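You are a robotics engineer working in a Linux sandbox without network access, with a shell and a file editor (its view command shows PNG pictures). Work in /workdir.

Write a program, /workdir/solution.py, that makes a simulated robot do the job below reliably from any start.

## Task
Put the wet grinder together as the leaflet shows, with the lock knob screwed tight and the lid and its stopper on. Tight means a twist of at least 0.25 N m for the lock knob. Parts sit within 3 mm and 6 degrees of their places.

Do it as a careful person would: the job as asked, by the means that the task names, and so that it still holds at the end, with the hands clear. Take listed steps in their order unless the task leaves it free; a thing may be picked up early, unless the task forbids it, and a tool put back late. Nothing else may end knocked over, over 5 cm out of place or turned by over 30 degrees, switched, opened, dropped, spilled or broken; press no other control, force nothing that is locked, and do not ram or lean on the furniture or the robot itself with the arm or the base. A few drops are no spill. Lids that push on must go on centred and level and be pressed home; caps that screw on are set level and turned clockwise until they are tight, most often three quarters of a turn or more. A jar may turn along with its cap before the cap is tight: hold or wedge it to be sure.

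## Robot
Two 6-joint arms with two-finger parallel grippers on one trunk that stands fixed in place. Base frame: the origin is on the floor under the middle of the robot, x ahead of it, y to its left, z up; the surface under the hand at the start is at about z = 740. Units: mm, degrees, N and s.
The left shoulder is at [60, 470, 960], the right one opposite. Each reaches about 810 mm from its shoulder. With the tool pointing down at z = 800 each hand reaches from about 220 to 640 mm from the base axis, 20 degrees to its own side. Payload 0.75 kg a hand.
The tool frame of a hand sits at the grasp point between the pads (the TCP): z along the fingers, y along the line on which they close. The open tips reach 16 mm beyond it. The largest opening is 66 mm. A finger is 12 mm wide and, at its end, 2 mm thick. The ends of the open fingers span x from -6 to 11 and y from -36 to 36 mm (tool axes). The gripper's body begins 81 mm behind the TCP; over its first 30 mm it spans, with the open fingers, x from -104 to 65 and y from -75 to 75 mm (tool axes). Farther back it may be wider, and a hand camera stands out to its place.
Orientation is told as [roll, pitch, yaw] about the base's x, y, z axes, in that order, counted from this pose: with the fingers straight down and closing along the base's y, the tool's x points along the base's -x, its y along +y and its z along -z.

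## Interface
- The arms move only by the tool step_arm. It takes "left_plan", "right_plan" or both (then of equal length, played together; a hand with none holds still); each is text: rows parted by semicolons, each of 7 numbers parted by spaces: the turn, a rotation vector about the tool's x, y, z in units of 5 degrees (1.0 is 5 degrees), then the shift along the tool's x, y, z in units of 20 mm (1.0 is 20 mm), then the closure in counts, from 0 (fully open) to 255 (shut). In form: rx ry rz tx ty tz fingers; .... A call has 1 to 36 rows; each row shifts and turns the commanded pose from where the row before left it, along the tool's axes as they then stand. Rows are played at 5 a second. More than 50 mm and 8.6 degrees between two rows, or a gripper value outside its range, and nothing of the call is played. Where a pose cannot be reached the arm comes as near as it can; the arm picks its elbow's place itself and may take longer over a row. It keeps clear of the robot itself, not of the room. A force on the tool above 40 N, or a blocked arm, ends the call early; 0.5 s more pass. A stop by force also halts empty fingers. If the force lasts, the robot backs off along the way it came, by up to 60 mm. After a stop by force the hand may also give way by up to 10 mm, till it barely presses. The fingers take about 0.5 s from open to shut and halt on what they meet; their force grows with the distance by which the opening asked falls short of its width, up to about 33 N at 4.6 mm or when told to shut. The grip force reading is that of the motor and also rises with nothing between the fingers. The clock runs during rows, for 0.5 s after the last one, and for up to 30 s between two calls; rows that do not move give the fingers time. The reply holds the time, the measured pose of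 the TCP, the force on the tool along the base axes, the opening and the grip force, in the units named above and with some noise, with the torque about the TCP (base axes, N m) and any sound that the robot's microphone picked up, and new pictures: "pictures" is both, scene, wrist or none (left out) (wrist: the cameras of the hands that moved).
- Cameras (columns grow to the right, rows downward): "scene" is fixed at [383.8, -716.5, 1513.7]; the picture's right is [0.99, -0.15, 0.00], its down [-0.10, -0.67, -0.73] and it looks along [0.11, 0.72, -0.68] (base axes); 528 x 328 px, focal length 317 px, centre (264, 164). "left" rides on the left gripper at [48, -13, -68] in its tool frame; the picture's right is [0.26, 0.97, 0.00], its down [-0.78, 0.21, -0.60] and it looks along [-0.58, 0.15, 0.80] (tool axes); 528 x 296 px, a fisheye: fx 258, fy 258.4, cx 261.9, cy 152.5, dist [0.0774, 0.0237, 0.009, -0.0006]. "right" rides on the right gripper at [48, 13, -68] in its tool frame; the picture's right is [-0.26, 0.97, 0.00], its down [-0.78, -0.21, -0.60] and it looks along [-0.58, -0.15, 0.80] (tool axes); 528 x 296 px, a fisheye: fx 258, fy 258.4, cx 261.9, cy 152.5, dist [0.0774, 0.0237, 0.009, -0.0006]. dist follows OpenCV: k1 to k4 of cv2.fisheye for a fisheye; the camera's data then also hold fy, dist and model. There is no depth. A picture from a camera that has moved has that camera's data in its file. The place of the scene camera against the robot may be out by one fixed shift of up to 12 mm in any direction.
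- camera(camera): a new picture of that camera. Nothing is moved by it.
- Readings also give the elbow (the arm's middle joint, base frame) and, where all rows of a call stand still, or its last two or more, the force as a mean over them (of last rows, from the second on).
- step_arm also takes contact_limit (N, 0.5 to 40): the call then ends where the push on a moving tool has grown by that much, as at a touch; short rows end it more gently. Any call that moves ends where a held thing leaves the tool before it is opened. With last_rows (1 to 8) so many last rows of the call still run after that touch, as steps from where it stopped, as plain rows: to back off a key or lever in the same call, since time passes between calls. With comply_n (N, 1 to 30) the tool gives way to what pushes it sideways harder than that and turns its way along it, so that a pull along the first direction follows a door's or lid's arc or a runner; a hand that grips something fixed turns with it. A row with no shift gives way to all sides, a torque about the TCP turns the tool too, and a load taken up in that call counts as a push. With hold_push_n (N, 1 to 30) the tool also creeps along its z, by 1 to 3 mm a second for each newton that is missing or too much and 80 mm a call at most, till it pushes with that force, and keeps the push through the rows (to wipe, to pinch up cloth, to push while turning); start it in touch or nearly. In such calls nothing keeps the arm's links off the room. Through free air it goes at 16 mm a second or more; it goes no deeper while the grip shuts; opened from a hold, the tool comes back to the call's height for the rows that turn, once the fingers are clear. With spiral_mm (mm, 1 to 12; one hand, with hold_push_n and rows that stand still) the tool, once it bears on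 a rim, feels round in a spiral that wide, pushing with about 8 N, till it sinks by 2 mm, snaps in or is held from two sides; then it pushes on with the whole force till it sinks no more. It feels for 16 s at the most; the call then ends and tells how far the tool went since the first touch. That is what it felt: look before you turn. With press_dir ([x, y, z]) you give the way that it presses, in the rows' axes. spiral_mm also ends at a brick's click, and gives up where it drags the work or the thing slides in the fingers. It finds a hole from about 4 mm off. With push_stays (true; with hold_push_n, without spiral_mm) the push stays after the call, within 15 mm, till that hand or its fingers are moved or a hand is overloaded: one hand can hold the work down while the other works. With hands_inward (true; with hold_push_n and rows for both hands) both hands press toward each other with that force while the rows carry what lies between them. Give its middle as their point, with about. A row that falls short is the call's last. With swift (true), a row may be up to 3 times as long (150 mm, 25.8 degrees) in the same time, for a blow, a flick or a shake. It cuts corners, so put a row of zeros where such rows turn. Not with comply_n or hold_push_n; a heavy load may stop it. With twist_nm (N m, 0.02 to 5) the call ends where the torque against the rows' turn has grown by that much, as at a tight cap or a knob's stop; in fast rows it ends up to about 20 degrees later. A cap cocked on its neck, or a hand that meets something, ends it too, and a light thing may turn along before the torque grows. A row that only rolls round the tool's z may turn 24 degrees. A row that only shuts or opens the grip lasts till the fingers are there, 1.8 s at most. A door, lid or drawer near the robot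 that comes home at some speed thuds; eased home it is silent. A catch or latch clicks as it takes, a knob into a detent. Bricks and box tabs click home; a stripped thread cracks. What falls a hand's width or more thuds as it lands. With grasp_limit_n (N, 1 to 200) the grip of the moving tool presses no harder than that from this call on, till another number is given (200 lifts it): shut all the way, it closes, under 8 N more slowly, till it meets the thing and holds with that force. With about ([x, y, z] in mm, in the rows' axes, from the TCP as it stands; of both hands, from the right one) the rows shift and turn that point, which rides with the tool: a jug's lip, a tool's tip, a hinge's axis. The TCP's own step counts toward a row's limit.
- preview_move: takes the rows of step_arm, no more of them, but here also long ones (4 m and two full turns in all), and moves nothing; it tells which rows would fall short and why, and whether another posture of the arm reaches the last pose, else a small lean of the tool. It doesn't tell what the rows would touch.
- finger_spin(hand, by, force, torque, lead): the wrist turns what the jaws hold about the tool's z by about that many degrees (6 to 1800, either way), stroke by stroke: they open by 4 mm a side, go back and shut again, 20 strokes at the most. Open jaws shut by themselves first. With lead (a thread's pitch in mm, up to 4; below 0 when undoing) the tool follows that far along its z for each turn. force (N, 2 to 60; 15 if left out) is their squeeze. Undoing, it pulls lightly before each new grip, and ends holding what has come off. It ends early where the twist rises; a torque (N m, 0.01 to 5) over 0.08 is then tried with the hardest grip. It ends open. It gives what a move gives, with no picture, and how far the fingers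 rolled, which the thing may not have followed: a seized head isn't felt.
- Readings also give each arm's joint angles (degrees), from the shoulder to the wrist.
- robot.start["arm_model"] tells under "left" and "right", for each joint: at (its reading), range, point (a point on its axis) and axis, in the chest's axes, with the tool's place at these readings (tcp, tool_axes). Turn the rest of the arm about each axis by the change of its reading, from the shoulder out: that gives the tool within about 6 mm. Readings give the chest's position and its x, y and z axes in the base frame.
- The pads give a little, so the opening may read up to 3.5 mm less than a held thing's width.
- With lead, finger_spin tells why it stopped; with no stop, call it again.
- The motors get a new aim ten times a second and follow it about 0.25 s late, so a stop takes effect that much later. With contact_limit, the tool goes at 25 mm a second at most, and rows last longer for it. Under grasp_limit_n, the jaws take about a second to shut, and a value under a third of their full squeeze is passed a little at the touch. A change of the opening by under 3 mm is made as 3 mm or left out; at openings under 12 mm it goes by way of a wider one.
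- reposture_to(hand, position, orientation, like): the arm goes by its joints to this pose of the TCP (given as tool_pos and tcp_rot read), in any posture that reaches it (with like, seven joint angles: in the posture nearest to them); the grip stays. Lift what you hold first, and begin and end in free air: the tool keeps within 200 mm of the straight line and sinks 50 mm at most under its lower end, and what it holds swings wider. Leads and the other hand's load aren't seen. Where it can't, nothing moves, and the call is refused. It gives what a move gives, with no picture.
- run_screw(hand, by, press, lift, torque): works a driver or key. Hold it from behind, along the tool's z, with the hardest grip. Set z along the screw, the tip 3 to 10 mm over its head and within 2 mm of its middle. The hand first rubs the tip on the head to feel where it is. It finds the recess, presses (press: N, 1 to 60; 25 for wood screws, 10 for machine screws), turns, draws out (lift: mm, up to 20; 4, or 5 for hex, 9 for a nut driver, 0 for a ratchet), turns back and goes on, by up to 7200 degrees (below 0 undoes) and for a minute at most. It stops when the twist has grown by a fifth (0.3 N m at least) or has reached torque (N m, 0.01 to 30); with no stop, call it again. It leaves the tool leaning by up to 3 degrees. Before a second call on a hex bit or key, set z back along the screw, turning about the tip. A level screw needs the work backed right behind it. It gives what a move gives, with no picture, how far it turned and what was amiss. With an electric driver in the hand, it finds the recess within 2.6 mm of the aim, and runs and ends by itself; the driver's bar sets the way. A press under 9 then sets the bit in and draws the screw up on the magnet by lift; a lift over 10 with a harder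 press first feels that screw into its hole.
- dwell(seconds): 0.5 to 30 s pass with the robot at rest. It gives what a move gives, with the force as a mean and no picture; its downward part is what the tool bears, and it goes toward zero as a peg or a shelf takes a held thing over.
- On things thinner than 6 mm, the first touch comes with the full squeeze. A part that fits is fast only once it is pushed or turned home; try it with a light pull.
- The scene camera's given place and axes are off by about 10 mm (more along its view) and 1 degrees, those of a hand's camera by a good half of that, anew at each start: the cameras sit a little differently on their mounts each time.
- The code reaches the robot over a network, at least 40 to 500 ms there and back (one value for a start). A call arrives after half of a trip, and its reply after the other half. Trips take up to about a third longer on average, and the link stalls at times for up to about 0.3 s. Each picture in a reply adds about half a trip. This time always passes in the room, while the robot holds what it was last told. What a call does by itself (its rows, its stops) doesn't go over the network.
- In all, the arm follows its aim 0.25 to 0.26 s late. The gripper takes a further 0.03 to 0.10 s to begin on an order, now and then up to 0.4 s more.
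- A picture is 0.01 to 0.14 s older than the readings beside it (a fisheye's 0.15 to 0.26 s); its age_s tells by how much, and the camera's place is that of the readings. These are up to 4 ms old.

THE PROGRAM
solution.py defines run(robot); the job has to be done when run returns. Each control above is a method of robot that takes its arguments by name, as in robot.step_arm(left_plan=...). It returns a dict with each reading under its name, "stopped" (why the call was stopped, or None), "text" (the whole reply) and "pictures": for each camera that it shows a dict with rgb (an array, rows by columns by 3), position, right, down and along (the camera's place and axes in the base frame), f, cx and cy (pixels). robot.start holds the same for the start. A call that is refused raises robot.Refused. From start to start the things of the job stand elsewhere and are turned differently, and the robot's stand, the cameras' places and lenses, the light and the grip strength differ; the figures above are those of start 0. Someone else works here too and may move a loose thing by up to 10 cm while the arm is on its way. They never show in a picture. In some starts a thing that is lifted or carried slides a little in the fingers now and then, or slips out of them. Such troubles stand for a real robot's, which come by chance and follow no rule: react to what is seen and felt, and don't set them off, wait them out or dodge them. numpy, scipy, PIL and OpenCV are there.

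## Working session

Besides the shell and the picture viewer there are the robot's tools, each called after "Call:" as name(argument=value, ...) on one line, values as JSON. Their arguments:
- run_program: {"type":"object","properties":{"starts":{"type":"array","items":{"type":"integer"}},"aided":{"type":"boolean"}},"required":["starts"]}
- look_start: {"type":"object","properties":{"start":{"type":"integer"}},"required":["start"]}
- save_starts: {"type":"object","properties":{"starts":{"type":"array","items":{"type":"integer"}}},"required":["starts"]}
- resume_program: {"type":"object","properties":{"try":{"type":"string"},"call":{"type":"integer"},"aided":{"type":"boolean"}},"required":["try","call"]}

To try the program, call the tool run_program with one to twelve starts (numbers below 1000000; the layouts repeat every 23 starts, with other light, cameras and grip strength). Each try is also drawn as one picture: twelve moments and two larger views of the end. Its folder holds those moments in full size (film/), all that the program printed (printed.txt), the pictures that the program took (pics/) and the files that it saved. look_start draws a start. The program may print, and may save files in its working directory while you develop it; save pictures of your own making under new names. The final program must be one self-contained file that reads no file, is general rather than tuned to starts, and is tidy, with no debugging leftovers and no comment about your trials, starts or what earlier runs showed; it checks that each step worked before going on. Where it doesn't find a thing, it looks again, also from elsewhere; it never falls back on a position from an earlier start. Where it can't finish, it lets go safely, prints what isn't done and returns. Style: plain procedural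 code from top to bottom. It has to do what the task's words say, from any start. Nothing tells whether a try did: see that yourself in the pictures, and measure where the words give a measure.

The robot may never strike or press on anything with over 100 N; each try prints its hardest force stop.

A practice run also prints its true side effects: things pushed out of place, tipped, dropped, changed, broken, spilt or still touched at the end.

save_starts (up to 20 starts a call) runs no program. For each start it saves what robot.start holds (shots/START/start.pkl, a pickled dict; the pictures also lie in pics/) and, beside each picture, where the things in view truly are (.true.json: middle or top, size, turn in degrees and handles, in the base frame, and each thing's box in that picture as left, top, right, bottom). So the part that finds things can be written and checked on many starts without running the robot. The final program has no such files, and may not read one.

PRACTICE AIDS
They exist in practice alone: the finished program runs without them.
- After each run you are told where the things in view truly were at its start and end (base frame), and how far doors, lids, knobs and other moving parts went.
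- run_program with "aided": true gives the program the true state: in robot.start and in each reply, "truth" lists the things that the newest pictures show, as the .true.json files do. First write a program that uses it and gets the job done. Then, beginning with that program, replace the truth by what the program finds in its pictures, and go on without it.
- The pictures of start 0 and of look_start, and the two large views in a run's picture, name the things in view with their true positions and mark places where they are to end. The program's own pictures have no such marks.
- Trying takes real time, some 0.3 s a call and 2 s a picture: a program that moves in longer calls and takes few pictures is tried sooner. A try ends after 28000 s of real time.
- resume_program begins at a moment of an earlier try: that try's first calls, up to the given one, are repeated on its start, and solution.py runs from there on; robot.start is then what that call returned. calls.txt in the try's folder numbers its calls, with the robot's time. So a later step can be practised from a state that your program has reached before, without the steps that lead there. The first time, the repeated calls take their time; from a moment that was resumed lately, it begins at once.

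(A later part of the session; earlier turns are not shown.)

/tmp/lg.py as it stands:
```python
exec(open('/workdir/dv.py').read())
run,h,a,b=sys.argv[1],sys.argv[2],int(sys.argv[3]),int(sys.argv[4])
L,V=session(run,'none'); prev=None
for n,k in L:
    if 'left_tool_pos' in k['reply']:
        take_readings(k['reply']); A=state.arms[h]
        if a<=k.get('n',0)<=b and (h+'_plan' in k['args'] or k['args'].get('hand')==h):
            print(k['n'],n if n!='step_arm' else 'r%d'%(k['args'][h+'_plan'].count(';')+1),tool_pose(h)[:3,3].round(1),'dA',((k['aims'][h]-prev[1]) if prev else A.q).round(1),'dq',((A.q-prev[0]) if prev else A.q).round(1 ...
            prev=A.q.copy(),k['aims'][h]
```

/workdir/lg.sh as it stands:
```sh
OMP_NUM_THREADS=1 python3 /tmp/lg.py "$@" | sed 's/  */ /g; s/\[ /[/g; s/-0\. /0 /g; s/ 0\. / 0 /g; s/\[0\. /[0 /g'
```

```bash
cd /workdir; ./lg.sh 026_start1 left 96 150 | cut -c1-220
```

```text
96 r2 [394.3 411.3 858.1] dA [-0.6 8.7 123.9 25.5 48.2 -97.8] dq [-0.6 8.7 123.9 25.5 48.2 -97.8] lag [-0.1 -3. -1.6 0.6 0.1 0.4] Fz -22 
97 r29 [442.3 132.6 1096.9] dA [42.3 9.9 -62.5 -25. 31.5 92.5] dq [41.7 8.8 -61.9 -24.2 32.6 92.1] lag [0.5 -1.8 -2.2 -0.2 -1. 0.8] Fz -20 
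98 r1 [440.1 133.6 1092.7] dA [-0.5 0 1.4 0.7 1. 0.2] dq [0 0 0.5 0.2 0.3 0.5] lag [0 -1.8 -1.4 0.3 -0.4 0.6] Fz -11 
99 r1 [440.1 133.8 1088.7] dA [0 0.6 0.1 0 0. -1. ] dq [0 0.3 0.2 0.1 0.1 -0.3] lag [0 -1.5 -1.5 0.2 -0.5 -0.1] Fz -10 
100 r1 [441.3 131.8 1084.7] dA [0 0 0.7 0 -1.1 0.5] dq [0.1 0.4 0.2 0.1 -0.6 0.1] lag [-0.1 -1.9 -0.9 0.1 -1. 0.3] Fz -10 
101 r1 [442. 132.8 1080.3] dA [0.1 0 0.4 -0.2 -0.1 0 ] dq [0 0 0.7 -0.3 -0.5 0.2] lag [0 -2. -1.2 0.2 -0.7 0.1] Fz -9 
102 r1 [441.1 132.1 1078.2] dA [0 0 0.2 0.2 0 -0.5] dq [0 0.1 0.3 0.4 -0.1 -0.4] lag [0 -2. -1.3 0 -0.6 0 ] Fz -9 
109 r2 [441. 132.9 1074.3] dA [0 0 0. 0 0. 0.] dq [0 0.1 0.6 -0.1 -0.2 0 ] lag [0.1 -2.1 -1.9 0.1 -0.4 0 ] Fz -12 
110 r1 [441.3 133.5 1074.3] dA [-0.1 0 0.7 -0.3 0 -0.2] dq [0 0 -0.1 -0.1 0.1 -0.1] lag [0 -2.1 -1.1 -0.1 -0.5 -0.1] Fz -10 
111 r1 [440.7 133.8 1073.8] dA [0 0 0.1 0 0. -0.6] dq [0 0.1 -0.1 -0.1 0.3 -0.5] lag [0 -2.2 -1. 0 -0.8 -0.3] Fz -12 
112 r1 [443.3 132.8 1079.1] dA [0 0 -2.2 -0.1 0 1. ] dq [0 0 -0.8 -0.2 -0.2 0 ] lag [0 -2.1 -2.5 0 -0.6 0.7] Fz -19 
113 r1 [441.9 134.1 1073.9] dA [0 0 1.9 0 0. 0.5] dq [0 0 0.8 0 0. 0.6] lag [0 -2.2 -1.3 0 -0.6 0.6] Fz -9 
114 r1 [441.9 134.2 1072.3] dA [0 0 0.1 0 0. 0.2] dq [0 0 0.4 0 -0.3 0.1] lag [0 -2.1 -1.6 0.1 -0.2 0.7] Fz -10 
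115 r1 [442.9 134.2 1077.4] dA [0 0 -1.5 0 0.2 0.1] dq [0 0.1 -1. -0.2 0.6 0.3] lag [0 -2.2 -2.1 0.3 -0.6 0.5] Fz -20 
116 r1 [441.6 134. 1077.3] dA [0 0 1.1 0.2 0 -1.2] dq [0 0 0 0.3 0.2 -0.6] lag [0 -2.2 -1.1 0.2 -0.9 -0.1] Fz -13 
117 r1 [441.4 134.3 1076.7] dA [0 0 0.4 0 -0.3 0 ] dq [0 0 0.1 0 0 0 ] lag [0 -2.2 -0.9 0.2 -1.1 -0.1] Fz -9 
118 r1 [442.3 133.9 1073.1] dA [0 0 0.2 0 -0.2 0.7] dq [0 0 0.6 0 -0.8 0.2] lag [0 -2.2 -1.2 0.2 -0.5 0.4] Fz -9 
119 r1 [441.5 133.8 1072.1] dA [0 0 0.2 0 0. 0.2] dq [0.1 0 0.2 0 0. 0.2] lag [-0.1 -2.2 -1.2 0.2 -0.6 0.4] Fz -14 
120 r1 [441.3 133.9 1070.9] dA [0.1 0 0.2 0 -0.3 -1. ] dq [0 0 0.2 0.2 -0.1 -0.3] lag [0 -2.2 -1.2 0.1 -0.8 -0.3] Fz -9 
121 r1 [441.7 134.2 1070.6] dA [0 0 0.2 0 -0.2 -0.4] dq [0 0 0. -0.2 -0.1 -0.1] lag [0 -2.2 -1. 0.2 -1. -0.7] Fz -11 
122 r1 [442.4 133.6 1068.7] dA [0 0 0.2 0 -0.2 1.2] dq [0 0.1 0.3 0 -0.4 0.3] lag [0 -2.3 -1. 0.2 -0.7 0.3] Fz -10 
123 r1 [441.1 134.5 1067.3] dA [0 0 0.2 0 0. -0.5] dq [0 -0.1 0.3 0 0.2 -0.1] lag [0 -2.2 -1.1 0.2 -0.9 -0.2] Fz -13 
124 r1 [441. 134.4 1067.1] dA [0 0 0.3 0 -0.4 -0.1] dq [0 0 0 0 0 0.] lag [0 -2.2 -0.9 0.2 -1.2 -0.3] Fz -13 
125 r1 [442.1 133.2 1063.4] dA [0 0 0.3 0 -0.4 -0.2] dq [0 0 0.7 0.1 -1. -0.2] lag [0 -2.3 -1.3 0.1 -0.5 -0.2] Fz -9 
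126 r1 [443.1 133.6 1062.1] dA [0 0 0.7 0 -0.6 -0.2] dq [0 0.1 0.1 -0.2 -0.2 -0.1] lag [0 -2.3 -0.8 0.3 -0.9 -0.3] Fz -11 
127 r1 [441.7 133.1 1058.5] dA [0 0 0.5 0.1 -0.3 -0.1] dq [0 0 0.6 0.3 -0.3 -0.3] lag [0 -2.4 -0.9 0.1 -0.9 -0.2] Fz -10 
128 r1 [441.2 133.3 1054.9] dA [0 0 0.5 -0.1 -0.5 0 ] dq [0 -0.1 0.8 0 -0.6 0 ] lag [0 -2.3 -1.2 0 -0.7 -0.2] Fz -10 
129 r1 [442. 134. 1052.4] dA [0 0 0.7 -0.1 -0.8 0 ] dq [0 0.1 0.3 -0.3 -0.3 -0.1] lag [0 -2.4 -0.8 0.2 -1.2 -0.2] Fz -9 
130 r1 [442.6 133.7 1049.9] dA [0 0 0.5 0.1 -0.6 0 ] dq [0 -0.1 0.6 0 -0.7 0 ] lag [0 -2.3 -0.9 0.2 -1. -0.1] Fz -10 
131 r1 [442.3 133.7 1044.8] dA [0 0 0.5 0.1 -0.4 0 ] dq [0 0.1 0.8 0 -0.7 0 ] lag [0 -2.4 -1.2 0.3 -0.8 -0.1] Fz -9 
132 r1 [442.3 133.6 1040.9] dA [0 0 0.8 0.1 -0.7 0 ] dq [0 0 0.8 0 -0.7 0 ] lag [0 -2.4 -1.2 0.4 -0.8 -0.1] Fz -9 
133 r1 [442.7 133.3 1038.2] dA [0 0 0.7 0.1 -0.7 0 ] dq [0 0 0.5 0 -0.6 0 ] lag [0 -2.4 -1. 0.5 -0.9 -0.1] Fz -10 
134 r1 [442.7 133.4 1035.2] dA [0 0 0.4 0 -0.4 0.6] dq [0 0 0.6 0 -0.6 0.5] lag [0 -2.4 -1.1 0.5 -0.7 0 ] Fz -9 
135 r1 [442.7 133.3 1033.9] dA [0 0 0.1 0 0. 0 ] dq [0 0 0.2 0 -0.2 0 ] lag [0 -2.4 -1.2 0.5 -0.5 0 ] Fz -11 
136 r1 [442. 133.6 1033.4] dA [0 0 0.2 0 0. 0 ] dq [-0.1 0 0.1 0.2 0.2 -0.1] lag [0.1 -2.4 -1.1 0.3 -0.6 0.1] Fz -12 
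137 r1 [441.3 133.2 1032.2] dA [-0.1 0 0. 0 0. -0.6] dq [0 0 0.2 0.1 -0.1 -0.2] lag [0 -2.4 -1.3 0.2 -0.6 -0.3] Fz -10 
138 r1 [442.1 132.9 1033.8] dA [0 0 -1.4 -0.2 0 -0.2] dq [0 0 -0.2 0 -0.1 -0.5] lag [0 -2.4 -2.5 0 -0.5 0 ] Fz -18 
139 r1 [442.4 133.6 1032.9] dA [0 0 1.5 0 0. -0.4] dq [0 0.1 0 -0.2 0.1 0 ] lag [0 -2.5 -1.1 0.2 -0.6 -0.3] Fz -10 
140 r1 [442.1 133.8 1031.6] dA [0 0 0. 0 0. 1.2] dq [0 0 0.2 -0.1 -0.1 0.2] lag [0 -2.5 -1.3 0.3 -0.4 0.7] Fz -11 
141 r1 [442.4 134.2 1031.4] dA [0 0 0. 0 0. 0.4] dq [0 0 0.1 -0.1 0 1. ] lag [0 -2.5 -1.3 0.3 -0.4 0.1] Fz -11 
142 r1 [441.7 133.4 1031.3] dA [0 0 0. 0.2 0 -1.1] dq [0 0 0. 0.3 0 -0.7] lag [0 -2.5 -1.4 0.2 -0.4 -0.2] Fz -12 
143 r1 [442. 133. 1028.4] dA [0 0 0.5 0 -0.8 -0.4] dq [0 0 0.6 0 -0.8 -0.3] lag [0 -2.4 -1.5 0.2 -0.3 -0.3] Fz -10 
144 r1 [442.3 133.3 1028. ] dA [0 0 0.5 0 -0.5 -0.2] dq [0 0 0.1 -0.2 -0.1 -0.1] lag [0 -2.4 -1.1 0.3 -0.7 -0.4] Fz -14 
145 r1 [442.4 133.4 1026.2] dA [0 0 0.2 0 -0.2 1. ] dq [0 0.1 0.2 0 -0.2 0.4] lag [0 -2.5 -1. 0.4 -0.7 0.2] Fz -10 
146 r1 [442.2 133.3 1025.3] dA [0 0 0.2 0 -0.2 0.1] dq [0 -0.1 0.3 0 -0.3 0 ] lag [0 -2.4 -1.1 0.4 -0.6 0.3] Fz -9 
147 r1 [442.1 133.7 1024.3] dA [0 0 0.1 0 0. -0.5] dq [0 -0.1 0.3 0 -0.2 0 ] lag [0 -2.4 -1.3 0.3 -0.4 -0.2] Fz -10 
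148 r1 [442.9 133. 1023.5] dA [0 0 0.7 0 -1.1 0 ] dq [0 0.1 0.1 0 -0.3 0 ] lag [0 -2.5 -0.6 0.3 -1.1 -0.2] Fz -10 
```

```bash
cd /workdir; grep -n -E "at [0-9]+ aside|on: short|Trouble|==|error|stopped" runs/026_start3/printed.txt | cut -d: -f2- | cut -c1-150 | head -120
```

```text
== stock: call 37 t 112 cpu 36
== base: call 82 t 194 cpu 38
== drum held: call 99 t 221 cpu 39
   error [-1.14 -0.38  0.26] views 28 apart
== drum lined up: call 110 t 243 cpu 40
   [122] at 131 aside [0. 0.] miss [ 0.3  0.   1.4 -1.1 -0.2 -0.5] short 0.0 push -0.6
   [139] at 90 aside [0. 0.] miss [ 0.  -0.1  0.2 -2.1 -1.2 -0.5] short 0.0 push 0.4
   [167] on: short 5.7 push 6.4 [-1.86  1.51 -0.67 -0.43  0.64 -0.32]
== drum on: call 172 t 304 cpu 41
   [218] stopped: stopped in row 6 (left hand): the held thing left the tool; the commanded pose is now the measured one
Trouble: the holder slipped out of the left hand.
== trouble 218: call 218 t 375 cpu 43
== holder held: call 256 t 434 cpu 46
   error [ 0.88 -0.61 -0.58] views 79 apart
== holder lined up: call 269 t 460 cpu 49
   [297] at 57 aside [0. 0.] miss [ 0.3 -0.1  0.1 -0.4 -0.6  0. ] short 0.0 push -0.4
   [306] at 45 aside [0. 0.] miss [-0.1  0.3 -0.3 -0.8 -1.1 -0.5] short 0.0 push -1.0
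   [319] at 16 aside [0. 0.] miss [-0.1  0.2 -0.9 -0.  -0.2  0.4] short 0.0 push 0.4
   [327] on: short 3.6 push 7.4 [-0.59  0.37  0.39  0.24  0.13  0.02]
== holder on: call 332 t 521 cpu 49
== roller 1 held: call 369 t 580 cpu 51
   error [ 0.53 -0.4   0.36] views 71 apart
== roller 1 lined up: call 382 t 607 cpu 54
   [396] at 50 aside [0. 0.] miss [ 1.7 -1.6  0.1 -1.1 -0.2 -0.9] short 0.0 push -0.1
   [400] on: short 12.8 push 6.0 [ -0.75   0.37 -33.84  -1.13   0.16  -0.45]
Trouble: the roller 1 stays 34 mm too high.
== trouble 400: call 400 t 625 cpu 54
   error [ 0.35 -1.17  0.35] views 71 apart
== roller 1 lined up: call 422 t 661 cpu 57
   [427] at 50 aside [0. 0.] miss [ 0.3 -0.2  1.1 -1.6 -0.7 -0.7] short 0.0 push 1.3
   [435] on: short 6.7 push 7.7 [ -0.49   0.56 -27.67  -0.77   0.28  -0.1 ]
Trouble: the roller 1 stays 28 mm too high.
== trouble 435: call 435 t 674 cpu 57
   error [ 0.3  -1.45  0.5 ] views 71 apart
== roller 1 lined up: call 457 t 711 cpu 59
   [469] at 50 aside [0. 0.] miss [-0.1  0.4  0.2 -0.7 -0.5 -0.3] short 0.0 push 1.0
   [475] on: short 9.7 push 7.9 [  0.33   0.79 -30.7   -0.84   0.04  -0.24]
Trouble: the roller 1 stays 31 mm too high.
== trouble 475: call 475 t 729 cpu 60
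   error [ 0.1  -1.61  0.18] views 71 apart
== roller 1 lined up: call 498 t 766 cpu 63
   [505] at 50 aside [0. 0.] miss [-0.1  0.3 -1.1 -1.3 -0.6 -0.1] short 0.0 push -0.7
   [514] on: short 0.0 push -1.1 [  0.04   0.6  -20.31  -0.6    0.25   0.1 ]
== roller 1 on: call 519 t 788 cpu 63
== roller 2 held: call 559 t 852 cpu 65
   error [ 0.35  0.36 -0.64] views 45 apart
== roller 2 lined up: call 572 t 877 cpu 67
   [579] at 50 aside [0. 0.] miss [ 0.1 -0.2 -1.1 -0.1 -0.7  0.5] short 0.0 push 1.1
   [581] on: short 17.6 push 6.4 [ -0.51  -0.8  -38.55  -0.18  -1.12   0.15]
Trouble: the roller 2 stays 39 mm too high.
== trouble 581: call 581 t 886 cpu 67
   error [-0.27 -0.09 -1.22] views 54 apart
== roller 2 lined up: call 604 t 924 cpu 70
   [619] at 50 aside [0. 0.] miss [ 0.7 -0.1 -2.  -0.2 -0.7 -0.1] short 0.0 push 2.5
   [626] on: short 0.0 push -0.8 [ -0.79  -0.68 -21.8    0.26  -0.47  -0.17]
== roller 2 on: call 631 t 953 cpu 70
== wiper 1 held: call 668 t 1015 cpu 72
   error [ 0.54 -0.31 -0.33] views 78 apart
== wiper 1 lined up: call 682 t 1043 cpu 75
   [688] at 52 aside [0. 0.] miss [ 0.  -0.4  0.8 -0.7 -1.7 -0.2] short 0.0 push -0.7
   [705] on: short 3.4 push 9.4 [-0.63  0.73  0.57 -0.01 -0.13  0.  ]
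== wiper 1 on: call 710 t 1072 cpu 75
== wiper 2 held: call 750 t 1136 cpu 76
   error [-0.57  0.66  0.72] views 47 apart
== wiper 2 lined up: call 763 t 1164 cpu 79
   [771] at 52 aside [0. 0.] miss [-0.2 -0.   1.2 -0.6 -1.4 -0.4] short 7.3 push 5.4
   [781] at 52 aside [0. 0.] miss [-0.2 -0.6  1.1 -0.8 -1.3  0.1] short 7.5 push 6.1
   [787] at 52 aside [1.5 0. ] miss [ 0.3  0.   0.3 -0.5 -1.  -0.4] short 7.2 push 5.7
   [801] at 52 aside [0.46 1.43] miss [-0.3 -0.8 -0.3 -0.4 -0.2 -0.1] short 7.6 push 5.5
   [807] at 52 aside [-1.21  0.88] miss [ 0.1  0.2  0.3 -0.  -0.7  0. ] short 7.5 push 7.8
   [819] at 52 aside [-1.21 -0.88] miss [ 1.3 -0.2  1.   0.4 -0.9 -0.4] short 7.3 push 4.3
   [834] at 52 aside [ 0.46 -1.43] miss [ 0.  -0.  -0.2  0.3 -0.5  0.2] short 0.0 push 5.6
   [839] on: short 39.5 push 10.2 [  1.2    4.23 -35.54  -0.33  -0.37   0.13]
Trouble: the wiper 2 stays 36 mm too high.
== trouble 839: call 839 t 1236 cpu 80
   error [1.42 3.43 0.22] views 26 apart
== wiper 2 lined up: call 861 t 1267 cpu 83
   [871] at 52 aside [0. 0.] miss [ 0.1 -0.3 -1.  -1.  -1.6 -0.2] short 0.0 push -1.5
   [877] on: short 34.0 push 6.9 [  0.38   0.86 -29.95  -1.02   0.09  -0.26]
Trouble: the wiper 2 stays 30 mm too high.
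== trouble 877: call 877 t 1283 cpu 83
   error [ 0.44  2.15 -1.12] views 48 apart
== wiper 2 lined up: call 896 t 1312 cpu 86
   [912] at 52 aside [0. 0.] miss [ 0.3  0.3 -0.1 -0.9  0.   0. ] short 0.0 push 0.8
   [917] on: short 37.0 push 6.0 [  0.22   0.55 -33.04  -1.    -0.38  -0.2 ]
Trouble: the wiper 2 stays 33 mm too high.
== trouble 917: call 917 t 1333 cpu 86
   error [ 0.75  1.4  -0.43] views 28 apart
== wiper 2 lined up: call 939 t 1364 cpu 90
   [953] at 52 aside [0. 0.] miss [-0.3  0.3 -0.8 -0.1 -1.3 -0.4] short 0.0 push 1.6
   [969] on: short 5.0 push 6.5 [-1.07  0.95 -1.03  0.12 -0.79 -0.01]
== wiper 2 on: call 974 t 1400 cpu 90
== plate held: call 1023 t 1475 cpu 92
   error [ 0.2  -0.11  0.01] views 75 apart
== plate lined up: call 1037 t 1500 cpu 94
   [1052] at 40 aside [0. 0.] miss [ 0.3 -0.3  0.8 -0.6 -0.7 -0. ] short 0.0 push 1.5
   [1062] on: short 0.0 push -0.9 [ 0.54  0.06 -4.16 -0.15 -0.3  -0.02]
== plate on: call 1067 t 1530 cpu 94
== ring held: call 1113 t 1601 cpu 96
   error [ 0.41  0.01 -0.65] views 86 apart
== ring lined up: call 1126 t 1627 cpu 98
   [1142] at 24 aside [0. 0.] miss [-0.9  0.5  0.1  0.  -0.7 -0. ] short 0.0 push 2.4
   [1147] on: short 0.0 push 0.1 [-0.1   0.02 -4.43  0.   -0.74  0.02]
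== ring on: call 1152 t 1654 cpu 98
== knob held: call 1200 t 1725 cpu 100
   error [-0.11  0.55 -1.45] views 76 apart
== knob lined up: call 1213 t 1750 cpu 102
   [1227] at 15 aside [0. 0.] miss [-0.8 -0.4 -1.7 -0.4 -0.9 -0. ] short 5.0 push 6.1
   [1238] at 15 aside [0. 0.] miss [ 0.2 -0.  -1.4 -0.2 -0.9  0.1] short 0.0 push 0.8
   [1239] on: short 4.2 push 9.9 [ 0.19 -0.54 -7.23 -1.03 -1.59  0.03]
   [1319] stopped: stopped in row 3 (left hand): the torque grew by the amount asked; the commanded pose is now the measured one
   [1329] stopped: stopped in row 3 (left hand): the torque grew by the amount asked; the commanded pose is now the measured one
== knob on: call 1335 t 1960 cpu 104
== lid held: call 1352 t 1985 cpu 104
   error [-0.17 -0.13 -0.73] views 72 apart
== lid lined up: call 1367 t 2014 cpu 107
   [1399] at 8 aside [0. 0.] miss [-1.3  0.5 -2.  -1.  -0.3 -0.4] short 0.0 push 1.7
   [1406] on: short 4.2 push 3.8 [-1.5   0.98  0.84 -0.2   0.28 -0.27]
== lid on: call 1417 t 2065 cpu 107
== stopper held: call 1464 t 2133 cpu 109
```

```bash
cd /workdir; grep -n -E "at [0-9]+ aside|on: short|Trouble|==|error|stopped" runs/026_start4/printed.txt | cut -d: -f2- | cut -c1-150 | head -90; grep -n -E "at [0-9]+ aside|on: short|error" runs/026_start2/printed.txt | cut -d: -f2- | cut -c1-150 | head
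```

```text
== stock: call 28 t 56 cpu 31
== base: call 77 t 163 cpu 33
== drum held: call 94 t 187 cpu 34
   error [-0.39 -1.42  0.74] views 60 apart
== drum lined up: call 105 t 210 cpu 36
   [118] at 131 aside [0. 0.] miss [-0.5 -0.  -1.9 -2.  -2.3 -0.2] short 6.7 push 4.8
   [130] at 131 aside [0. 0.] miss [ 0.  -0.7  3.9 -2.4 -2.6  0.2] short 0.0 push -1.1
   [153] at 90 aside [0. 0.] miss [-1.3  1.  -1.8 -2.2 -2.8  0. ] short 8.0 push 4.5
   [163] at 90 aside [0. 0.] miss [ 0.3 -1.2  1.4 -2.6 -3.2 -0.2] short 7.1 push 4.8
   [178] at 90 aside [1.5 0. ] miss [-1.  -0.2 -1.1 -2.3 -2.6 -0.6] short 0.0 push -0.7
   [181] on: short 81.9 push 6.1 [ -0.05   1.98 -76.87  -2.46  -2.17  -0.29]
Trouble: the drum stays 77 mm too high.
== trouble 181: call 181 t 271 cpu 36
   error [ 0.88  0.63 -1.59] views 49 apart
== drum lined up: call 198 t 299 cpu 38
   [215] at 131 aside [0. 0.] miss [ 0.3 -0.1 -1.3 -1.8 -1.6  0.1] short 0.0 push -1.9
   [231] at 90 aside [0. 0.] miss [-0.2 -0.2 -0.3 -1.7 -1.3 -0.2] short 0.0 push 1.9
   [257] on: short 4.7 push 8.9 [-2.14  1.62  0.33  0.11 -0.12  0.11]
== drum on: call 262 t 352 cpu 38
Trouble: the holder is not where it was.
== trouble 268: call 268 t 366 cpu 39
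== holder held: call 340 t 465 cpu 43
   error [ 0.51 -0.45  0.53] views 62 apart
== holder lined up: call 351 t 487 cpu 45
   [371] at 57 aside [0. 0.] miss [-0.7  0.2 -2.5 -0.2 -1.   0.4] short 12.3 push 4.3
   [384] at 57 aside [0. 0.] miss [ 0.6 -0.6  1.3 -0.5 -1.3  0.5] short 0.0 push 0.3
   [391] at 45 aside [0. 0.] miss [-0.3  0.2 -0.7 -0.4 -1.4 -0. ] short 0.0 push 3.1
   [404] at 16 aside [0. 0.] miss [-0.3  0.2 -0.1 -0.1 -0.5  0.3] short 0.0 push 0.2
   [409] on: short 4.7 push 9.7 [-0.76  0.53 -0.69 -0.06 -0.19  0.17]
== holder on: call 414 t 541 cpu 46
== roller 1 held: call 456 t 599 cpu 47
   error [-0.09 -0.53  0.98] views 71 apart
== roller 1 lined up: call 469 t 625 cpu 50
   [482] at 50 aside [0. 0.] miss [-0.1 -0.1 -1.1 -1.  -0.3 -0.4] short 0.0 push 2.7
   [491] on: short 0.0 push 0.7 [  0.52   0.19 -22.55  -0.46  -0.14  -0.02]
== roller 1 on: call 496 t 649 cpu 51
== roller 2 held: call 534 t 705 cpu 52
   error [-0.09 -0.83 -0.06] views 36 apart
== roller 2 lined up: call 548 t 736 cpu 56
   [555] at 50 aside [0. 0.] miss [ 0.2  0.2 -0.2 -0.8 -0.2 -0.2] short 0.0 push 0.4
   [563] on: short 0.0 push 0.3 [  0.01   0.48 -20.98  -0.49   0.03  -0.07]
== roller 2 on: call 568 t 755 cpu 56
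== wiper 1 held: call 606 t 812 cpu 58
   error [ 0.19 -0.07 -0.37] views 77 apart
== wiper 1 lined up: call 619 t 835 cpu 61
   [630] at 52 aside [0. 0.] miss [ 0.1  0.3  0.6 -0.4 -1.7 -0.1] short 0.0 push 0.7
   [645] on: short 4.1 push 7.2 [-1.05  1.11 -0.09 -0.45  0.43 -0.02]
== wiper 1 on: call 650 t 863 cpu 61
== wiper 2 held: call 689 t 921 cpu 63
   error [-0.3   0.52 -0.54] views 45 apart
== wiper 2 lined up: call 703 t 949 cpu 66
   [715] at 52 aside [0. 0.] miss [ 1.   1.  -1.3 -0.1 -1.7 -0.3] short 0.0 push -2.0
   [735] on: short 3.9 push 6.6 [-0.8   0.63  0.08  0.49  0.06  0.2 ]
== wiper 2 on: call 740 t 982 cpu 66
== plate held: call 787 t 1048 cpu 68
   error [ 1.67 -1.24 -1.03] views 74 apart
== plate lined up: call 800 t 1071 cpu 70
   [806] at 40 aside [0. 0.] miss [-0.1  0.   0.3 -0.5 -1.7  0.1] short 7.4 push 4.8
   [817] at 40 aside [0. 0.] miss [-0.2 -0.  -0.6  0.3 -0.8  0. ] short 0.0 push 0.9
   [829] on: short 0.0 push 0.3 [-0.41  0.14 -4.26  0.36 -0.73 -0.21]
== plate on: call 834 t 1101 cpu 71
== ring held: call 885 t 1172 cpu 72
   error [ 0.53 -0.64  2.99] views 81 apart
== ring lined up: call 898 t 1198 cpu 74
   [907] at 24 aside [0. 0.] miss [ 0.3 -0.1 -0.5 -1.  -0.7 -0.1] short 0.0 push 1.6
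   [912] on: short 0.0 push 0.2 [-0.92  0.17 -3.59 -0.63 -0.27 -0.2 ]
== ring on: call 917 t 1215 cpu 74
Trouble: the knob is not where it was.
== trouble 925: call 925 t 1229 cpu 75
Trouble: the knob is not where it was.
== trouble 954: call 954 t 1279 cpu 80
Trouble: the knob is not where it was.
== trouble 983: call 983 t 1330 cpu 85
Trouble: the knob is not where it was.
== trouble 1012: call 1012 t 1376 cpu 86
Trouble: the knob is not where it was.
== trouble 1041: call 1041 t 1423 cpu 88
Trouble: the knob is not where it was.
== trouble 1070: call 1070 t 1473 cpu 93
Trouble: the knob is not where it was.
== trouble 1099: call 1099 t 1523 cpu 98
Trouble: the knob is not where it was.
== trouble 1128: call 1128 t 1570 cpu 100
   error [ 0.35 -0.44  1.57] views 68 apart
   [113] at 131 aside [0. 0.] miss [ 0.1  0.3 -0.4 -1.9 -1.5 -0.2] short 0.0 push -0.0
   [136] at 90 aside [0. 0.] miss [-0.4  1.3 -1.2 -2.5 -2.2 -0.2] short 0.0 push 0.1
   [137] on: short 89.3 push 6.6 [ -0.41  -0.1  -84.3   -2.86  -2.25  -0.14]
```

```bash
cd /workdir; ./lg.sh 026_start3 left 394 400 | cut -c1-220; echo; ./lg.sh 026_start3 left 426 435 | cut -c1-220; echo; ./lg.sh 026_start3 left 504 514 | cut -c1-220; echo;  ./lg.sh 026_start3 left 578 581 | cut -c1-220; echo; ./lg.sh 026_start3 left 870 877 | cut -c1-220; echo; ./lg.sh 026_start3 left 911 917 | cut -c1-220; echo;  ./lg.sh 026_start3 left 952 969 | cut -c1-220
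```

```text
394 r1 [450.9 97.9 1005.5] dA [48.4 28.7 61.1 -13.2 78.9 48.4] dq [48.4 28.7 61.1 -13.2 78.9 48.4] lag [0 -1. -0.7 -0.2 -0.2 0.3] Fz -3 
395 r1 [450.9 97.8 1005.2] dA [0 0 0.4 0 -0.5 0.2] dq [0 0 0. 0 0 0.] lag [0 -1. -0.4 -0.2 -0.6 0.6] Fz -1 
396 r1 [451.3 96. 1000.6] dA [0 0 0.2 0 -0.4 0.2] dq [0 0.2 0.5 0.2 -1. 0.4] lag [0 -1.2 -0.7 -0.4 0 0.3] Fz -1 
397 r1 [450.5 97.1 996.5] dA [0 -1.8 1.3 -0.2 -1.1 -0.5] dq [0 -0.2 1.2 0 -0.8 0 ] lag [0 -2.8 -0.6 -0.6 -0.4 -0.2] Fz -1 
398 r1 [451.1 96.6 996.1] dA [0 0 0.6 0 -0.7 -0.2] dq [0 -0.1 0.4 -0.1 -0.6 -0.1] lag [0 -2.7 -0.3 -0.5 -0.4 -0.2] Fz -3 
399 r1 [450.7 96.8 992.6] dA [0 0 0.5 0 -0.4 0 ] dq [0 0 0.6 0 -0.5 -0.1] lag [0 -2.7 -0.4 -0.5 -0.3 -0.1] Fz -2 
400 r1 [451.6 97. 992.4] dA [0 0 0.6 -0.1 -0.7 0.8] dq [0 0 0.1 -0.3 -0.2 0.4] lag [0 -2.7 0 -0.3 -0.8 0.3] Fz -4 

426 r1 [451.7 97.2 1005.2] dA [48.1 29.2 60.3 -12.6 79.4 47.5] dq [48.1 29.2 60.3 -12.6 79.4 47.5] lag [0 -1.2 -0.6 -0.2 -0.3 -0.3] Fz -2 
427 r1 [451.3 97.3 1002.7] dA [0 0.3 0.1 0 0. 0 ] dq [0 0.1 0.2 0.1 0 -0.3] lag [0 -1. -0.7 -0.4 -0.2 0 ] Fz -1 
428 r1 [451.1 97.3 1000.4] dA [0 -2.2 1.4 -0.2 -1.5 0.9] dq [0 -0.7 1.6 0 -1.7 0.7] lag [0 -2.6 -0.9 -0.5 -0.1 0.2] Fz -2 
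429 r1 [451.1 97.4 997.2] dA [0 -0.3 1.2 -0.1 -1.2 0.2] dq [0 0 0.6 0 -0.6 0 ] lag [0 -2.9 -0.3 -0.6 -0.6 0.3] Fz -2 
430 r1 [451.2 97.9 995.6] dA [0 -0.2 0.8 -0.1 -0.8 0.2] dq [0 -0.4 1.1 -0.3 -1.1 0.2] lag [0 -2.6 -0.6 -0.4 -0.2 0.3] Fz -2 
431 r1 [451.5 97.6 995.1] dA [0 0 0.5 0 -0.6 0.2] dq [0 0 0.1 0 -0.3 0 ] lag [0 -2.6 -0.2 -0.4 -0.5 0.5] Fz -1 
432 r1 [451.3 97.9 991. ] dA [0 0 0.5 0 -0.4 0.3] dq [0 0 0.8 -0.1 -0.7 0.7] lag [0 -2.6 -0.5 -0.3 -0.2 0.1] Fz -2 
433 r1 [451.3 97.4 988.9] dA [0 0 0.5 0 -0.6 0 ] dq [0 -0.1 0.5 0.1 -0.7 0 ] lag [0 -2.5 -0.5 -0.3 -0.1 0.1] Fz -3 
434 r1 [451.4 97.8 987.6] dA [0 0 0.6 0 -0.5 -0.3] dq [-0.1 0 0.2 0.1 -0.1 -0.2] lag [0.1 -2.6 -0.1 -0.4 -0.5 0.1] Fz -5 
435 r1 [451.2 97.8 986.7] dA [-0.1 0 0.5 0 -0.4 0.2] dq [0.1 0 0.2 -0.2 -0.2 0.1] lag [-0.1 -2.6 0.2 -0.2 -0.7 0.2] Fz -2 

504 r1 [452. 97. 1006.] dA [48. 29.6 59.4 -12.2 80.3 47.1] dq [48. 29.6 59.4 -12.2 80.3 47.1] lag [0 -1.1 -0.2 -0.5 -0.4 0.4] Fz -1 
505 r1 [451.9 97.4 1002.1] dA [0 0 0.2 -0.1 0 0.1] dq [0 0 0.7 0 -0.6 0 ] lag [0 -1.1 -0.7 -0.6 0.2 0.5] Fz -1 
506 r1 [452.3 97.6 997.3] dA [0 -2.1 1.7 -0.1 -1.9 0.4] dq [0 -0.2 1.3 -0.2 -1.4 0.5] lag [0 -3. -0.3 -0.6 -0.3 0.4] Fz -3 
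507 r1 [452.5 97.5 996. ] dA [0 -0.3 1.3 0 -1.2 0.2] dq [0.1 0 0.3 -0.2 -0.4 0.3] lag [-0.1 -3.3 0.6 -0.4 -1.1 0.3] Fz -1 
508 r1 [451.9 97.6 994.5] dA [0.1 -0.3 0.7 0 -0.9 0.2] dq [0 -0.5 1.3 0.1 -1.2 -0.1] lag [0 -3.1 0 -0.4 -0.7 0.5] Fz -2 
509 r1 [451.8 97.7 991.3] dA [0 -0.2 0.8 0 -0.6 0.2] dq [0 0 0.6 0 -0.6 0 ] lag [0 -3.2 0.1 -0.4 -0.7 0.7] Fz -2 
510 r1 [450.6 98.2 990. ] dA [0 0 0.5 0 -0.4 0.2] dq [0 -0.5 1.1 0.1 -0.9 0.4] lag [0 -2.7 -0.5 -0.5 -0.2 0.5] Fz -2 
511 r1 [451.6 98.1 988.3] dA [0 0 0.8 -0.2 -1. 0.2] dq [0 0.1 0.3 -0.3 -0.5 0.5] lag [0 -2.7 0 -0.4 -0.6 0.1] Fz -2 
512 r1 [451.1 98.2 985.9] dA [0 0 0.5 0 -0.4 -0.5] dq [0 -0.1 0.6 0 -0.5 -0.1] lag [0 -2.6 -0.1 -0.4 -0.5 -0.3] Fz -3 
513 r1 [450.5 98. 982.7] dA [0 0 0.5 0 -0.5 -0.1] dq [0.1 0.1 0.5 0 -0.4 0 ] lag [-0.1 -2.7 0 -0.4 -0.6 -0.4] Fz -2 
514 r1 [450.8 98.2 979.5] dA [0.1 0 0.4 -0.2 -0.4 0.9] dq [0 -0.1 0.8 -0.2 -0.9 0 ] lag [0 -2.6 -0.5 -0.5 -0.1 0.4] Fz -3 

578 r1 [460.8 216. 1005.5] dA [31.3 25.3 64.7 3.1 92.8 28.7] dq [31.3 25.3 64.7 3.1 92.8 28.7] lag [0.1 -0.7 -1. 0 0.2 0.1] Fz -4 
579 r1 [461.8 215.9 1003.1] dA [-0.1 0 0.8 0.3 -0.8 -0.4] dq [0 0.1 0.2 0 -0.5 0 ] lag [0 -0.8 -0.4 0.3 -0.2 -0.3] Fz -1 
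580 r1 [461.1 215.9 997.7] dA [0 -2. 1.2 0.2 -1.2 -0.2] dq [0 -0.3 1.5 0.2 -1.4 -0.3] lag [0 -2.5 -0.7 0.3 0 -0.2] Fz -2 
581 r1 [461.8 215.6 997.6] dA [0 0 0.9 0.1 -1. 0 ] dq [0 -0.1 0.1 -0.1 -0.4 0 ] lag [0 -2.4 0 0.5 -0.6 -0.2] Fz -1 

870 r1 [504.2 150.1 1002.8] dA [40.9 30.3 59.3 -14.6 79.4 -141. ] dq [40.9 30.3 59.3 -14.6 79.4 -141. ] lag [-0.1 -0.7 0.2 -0.3 -0.4 0.2] Fz 3 
871 r1 [504.1 149.9 998.8] dA [0.1 -1.5 0.5 -0.2 -0.4 0.2] dq [0.1 -0.1 1. -0.2 -0.9 0.3] lag [-0.1 -2. -0.4 -0.3 0.1 0.1] Fz 3 
872 r1 [503.9 150. 995.5] dA [0.1 -0.4 1.7 -0.3 -1.7 0.6] dq [0 -0.1 0.8 -0.1 -0.8 0.2] lag [0 -2.3 0.5 -0.5 -0.8 0.5] Fz 3 
873 r1 [503.6 150.3 993.5] dA [0 -0.3 1.1 -0.3 -1. 0.4] dq [0.1 -0.5 1.4 -0.5 -1.3 0.8] lag [-0.1 -2.1 0.1 -0.2 -0.5 0.1] Fz 3 
874 r1 [503.4 150.4 990.7] dA [0.1 -0.2 0.9 -0.3 -0.8 0.3] dq [0 -0.1 0.7 -0.1 -0.6 0.3] lag [0 -2.2 0.3 -0.3 -0.7 0 ] Fz 2 
875 r1 [503.2 150.2 987.9] dA [0 0 0.5 -0.2 -0.6 0 ] dq [0.1 -0.3 1.1 -0.3 -1.1 0.1] lag [-0.1 -1.9 -0.2 -0.2 -0.1 -0.1] Fz 3 
876 r1 [503.1 150.2 986.9] dA [0.1 0 0.8 -0.2 -0.7 0.5] dq [0 -0.1 0.4 0 -0.5 0 ] lag [0 -1.8 0.2 -0.5 -0.4 0.5] Fz 4 
877 r1 [503. 150.2 986.4] dA [0 0 0.5 -0.2 -0.5 0.4] dq [0.1 0 0.1 -0.4 0 0.6] lag [-0.1 -1.8 0.6 -0.3 -0.9 0.3] Fz 4 

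911 r1 [504. 151.7 1009.5] dA [39.1 29.7 58.4 -9.7 80. -141.7] dq [39.1 29.7 58.4 -9.7 80. -141.7] lag [0 -0.5 -0.2 -0.1 0 0.1] Fz 0 
912 r1 [504.3 150.8 1006.4] dA [0 0 0.3 0 -0.4 -0.5] dq [0 0.2 0.2 0.1 -0.4 -0.2] lag [0 -0.7 -0.2 -0.2 -0.1 -0.2] Fz 3 
913 r1 [504.4 150.5 1002.9] dA [0 -1.5 1. 0 -1.1 -0.2] dq [0 -0.1 0.9 0.1 -1. -0.3] lag [0 -2.1 0 -0.3 -0.2 -0.1] Fz 2 
914 r1 [504.7 150.4 1000.8] dA [0 0 0.5 0 -0.5 0 ] dq [0 -0.1 0.5 0 -0.6 -0.1] lag [0 -2. 0 -0.3 0 0 ] Fz 3 
915 r1 [503.6 151. 997.1] dA [0 0 0.6 0 -0.5 0.3] dq [0 -0.2 1. 0 -0.7 0.1] lag [0 -1.8 -0.5 -0.3 0.2 0.2] Fz 2 
916 r1 [503.9 150.8 993.2] dA [0 0 0.9 -0.1 -0.9 0.4] dq [-0.1 0 0.7 0.1 -0.8 -0.2] lag [0.1 -1.8 -0.2 -0.5 0 0.7] Fz 2 
917 r1 [503.9 151. 992.9] dA [-0.1 0 0.7 -0.1 -0.7 0.5] dq [0 0 0.1 0 0 0.6] lag [0 -1.8 0.4 -0.6 -0.6 0.6] Fz 3 

952 r1 [505.7 153.1 1006.4] dA [38.3 29.6 59. -8.3 79.2 -143.4] dq [38.3 29.6 59. -8.3 79.2 -143.4] lag [0 -0.4 -0.6 0.2 0.4 0.2] Fz 3 
953 r1 [504.4 152.3 1003.9] dA [0 0 0.4 0.2 0 0.3] dq [0 0.2 0 0.4 0.2 0.2] lag [0 -0.6 -0.2 0 0.1 0.4] Fz 4 
954 r1 [504.9 151.8 1000.6] dA [0 -1.7 1.1 -0.3 -1.6 0.1] dq [0 -0.3 1.2 0.1 -1.5 0.1] lag [0 -2. -0.2 -0.4 -0.1 0.4] Fz 3 
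955 r1 [505.6 152.9 998.6] dA [0 -0.2 1.1 -0.2 -1. 0.1] dq [0 -0.1 0.6 -0.4 -0.6 0.5] lag [0 -2.2 0.2 -0.1 -0.5 0.1] Fz 2 
956 r1 [505.8 152.9 995.5] dA [0 -0.2 0.9 0 -0.7 0 ] dq [0 -0.1 0.8 -0.2 -0.8 0.2] lag [0 -2.3 0.3 0 -0.4 -0.1] Fz 3 
957 r1 [504.6 153.7 993.2] dA [0 -0.2 0.8 0.1 -0.6 -0.2] dq [0 -0.6 1.4 0 -1.1 0 ] lag [0 -1.8 -0.4 0.1 0.1 -0.3] Fz 2 
958 r1 [505.1 153. 992.3] dA [0 0 0.7 0.1 -1. 0 ] dq [0 0 0.3 0.1 -0.5 -0.1] lag [0 -1.8 0.1 0.2 -0.3 -0.2] Fz 3 
959 r1 [504. 152. 989.7] dA [0 0 0.5 0 -0.4 0.6] dq [0 0 0.4 0.4 -0.4 0.1] lag [0 -1.8 0.2 -0.2 -0.3 0.3] Fz 2 
960 r1 [504.5 153.4 987.4] dA [0 0 0.5 -0.3 -0.4 0.1] dq [0 0 0.5 -0.5 -0.4 0.5] lag [0 -1.8 0.2 0 -0.4 -0.1] Fz 2 
961 r1 [504.7 153.4 985.3] dA [0 0 0.5 0 -0.5 -0.2] dq [0 0 0.3 0 -0.4 -0.2] lag [0 -1.8 0.3 0 -0.5 -0.1] Fz 3 
962 r1 [504.1 153.6 981.1] dA [0 0 0.5 0 -0.5 0.2] dq [0 -0.1 0.9 -0.1 -0.8 0.1] lag [0 -1.8 0 0.1 -0.2 0.1] Fz 2 
963 r1 [504.2 153.4 978.6] dA [0 0 0.6 0 -0.8 0.2] dq [0 0 0.4 0.1 -0.5 0 ] lag [0 -1.8 0.2 0 -0.5 0.2] Fz 2 
964 r1 [503.9 153.3 976.9] dA [0 0 0.5 0 -0.6 0.1] dq [0 -0.1 0.5 0 -0.6 0.1] lag [0 -1.7 0.2 0 -0.5 0.2] Fz 1 
965 r1 [504. 153. 972.3] dA [0 1.4 0.3 0 -0.4 0 ] dq [0 0 0.8 0 -1. -0.1] lag [0 -0.4 -0.4 0 0.2 0.3] Fz 3 
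966 r1 [503.5 153.7 969.1] dA [0 0.3 0 0. 0 0.1] dq [0 0.2 0.3 0 0 0.3] lag [0 -0.3 -0.7 0 0.2 0.2] Fz 2 
967 r1 [504.4 152.7 965.9] dA [0 0.3 0 0. -0.5 0 ] dq [0 0.5 -0.2 0 -0.1 0.1] lag [0 -0.5 -0.5 0.1 -0.2 0.1] Fz 2 
968 r1 [504.4 152.8 960.2] dA [0 0 1. -0.2 -0.6 0.2] dq [0 0.3 0.6 0 -0.6 0 ] lag [0 -0.8 0 -0.2 -0.1 0.3] Fz 2 
969 r1 [505.3 152.1 959.9] dA [0 0 0.6 -0.1 -0.7 0.2] dq [0 0.1 0 -0.2 -0.4 0.3] lag [0 -0.8 0.6 -0.1 -0.5 0.2] Fz 7 
```

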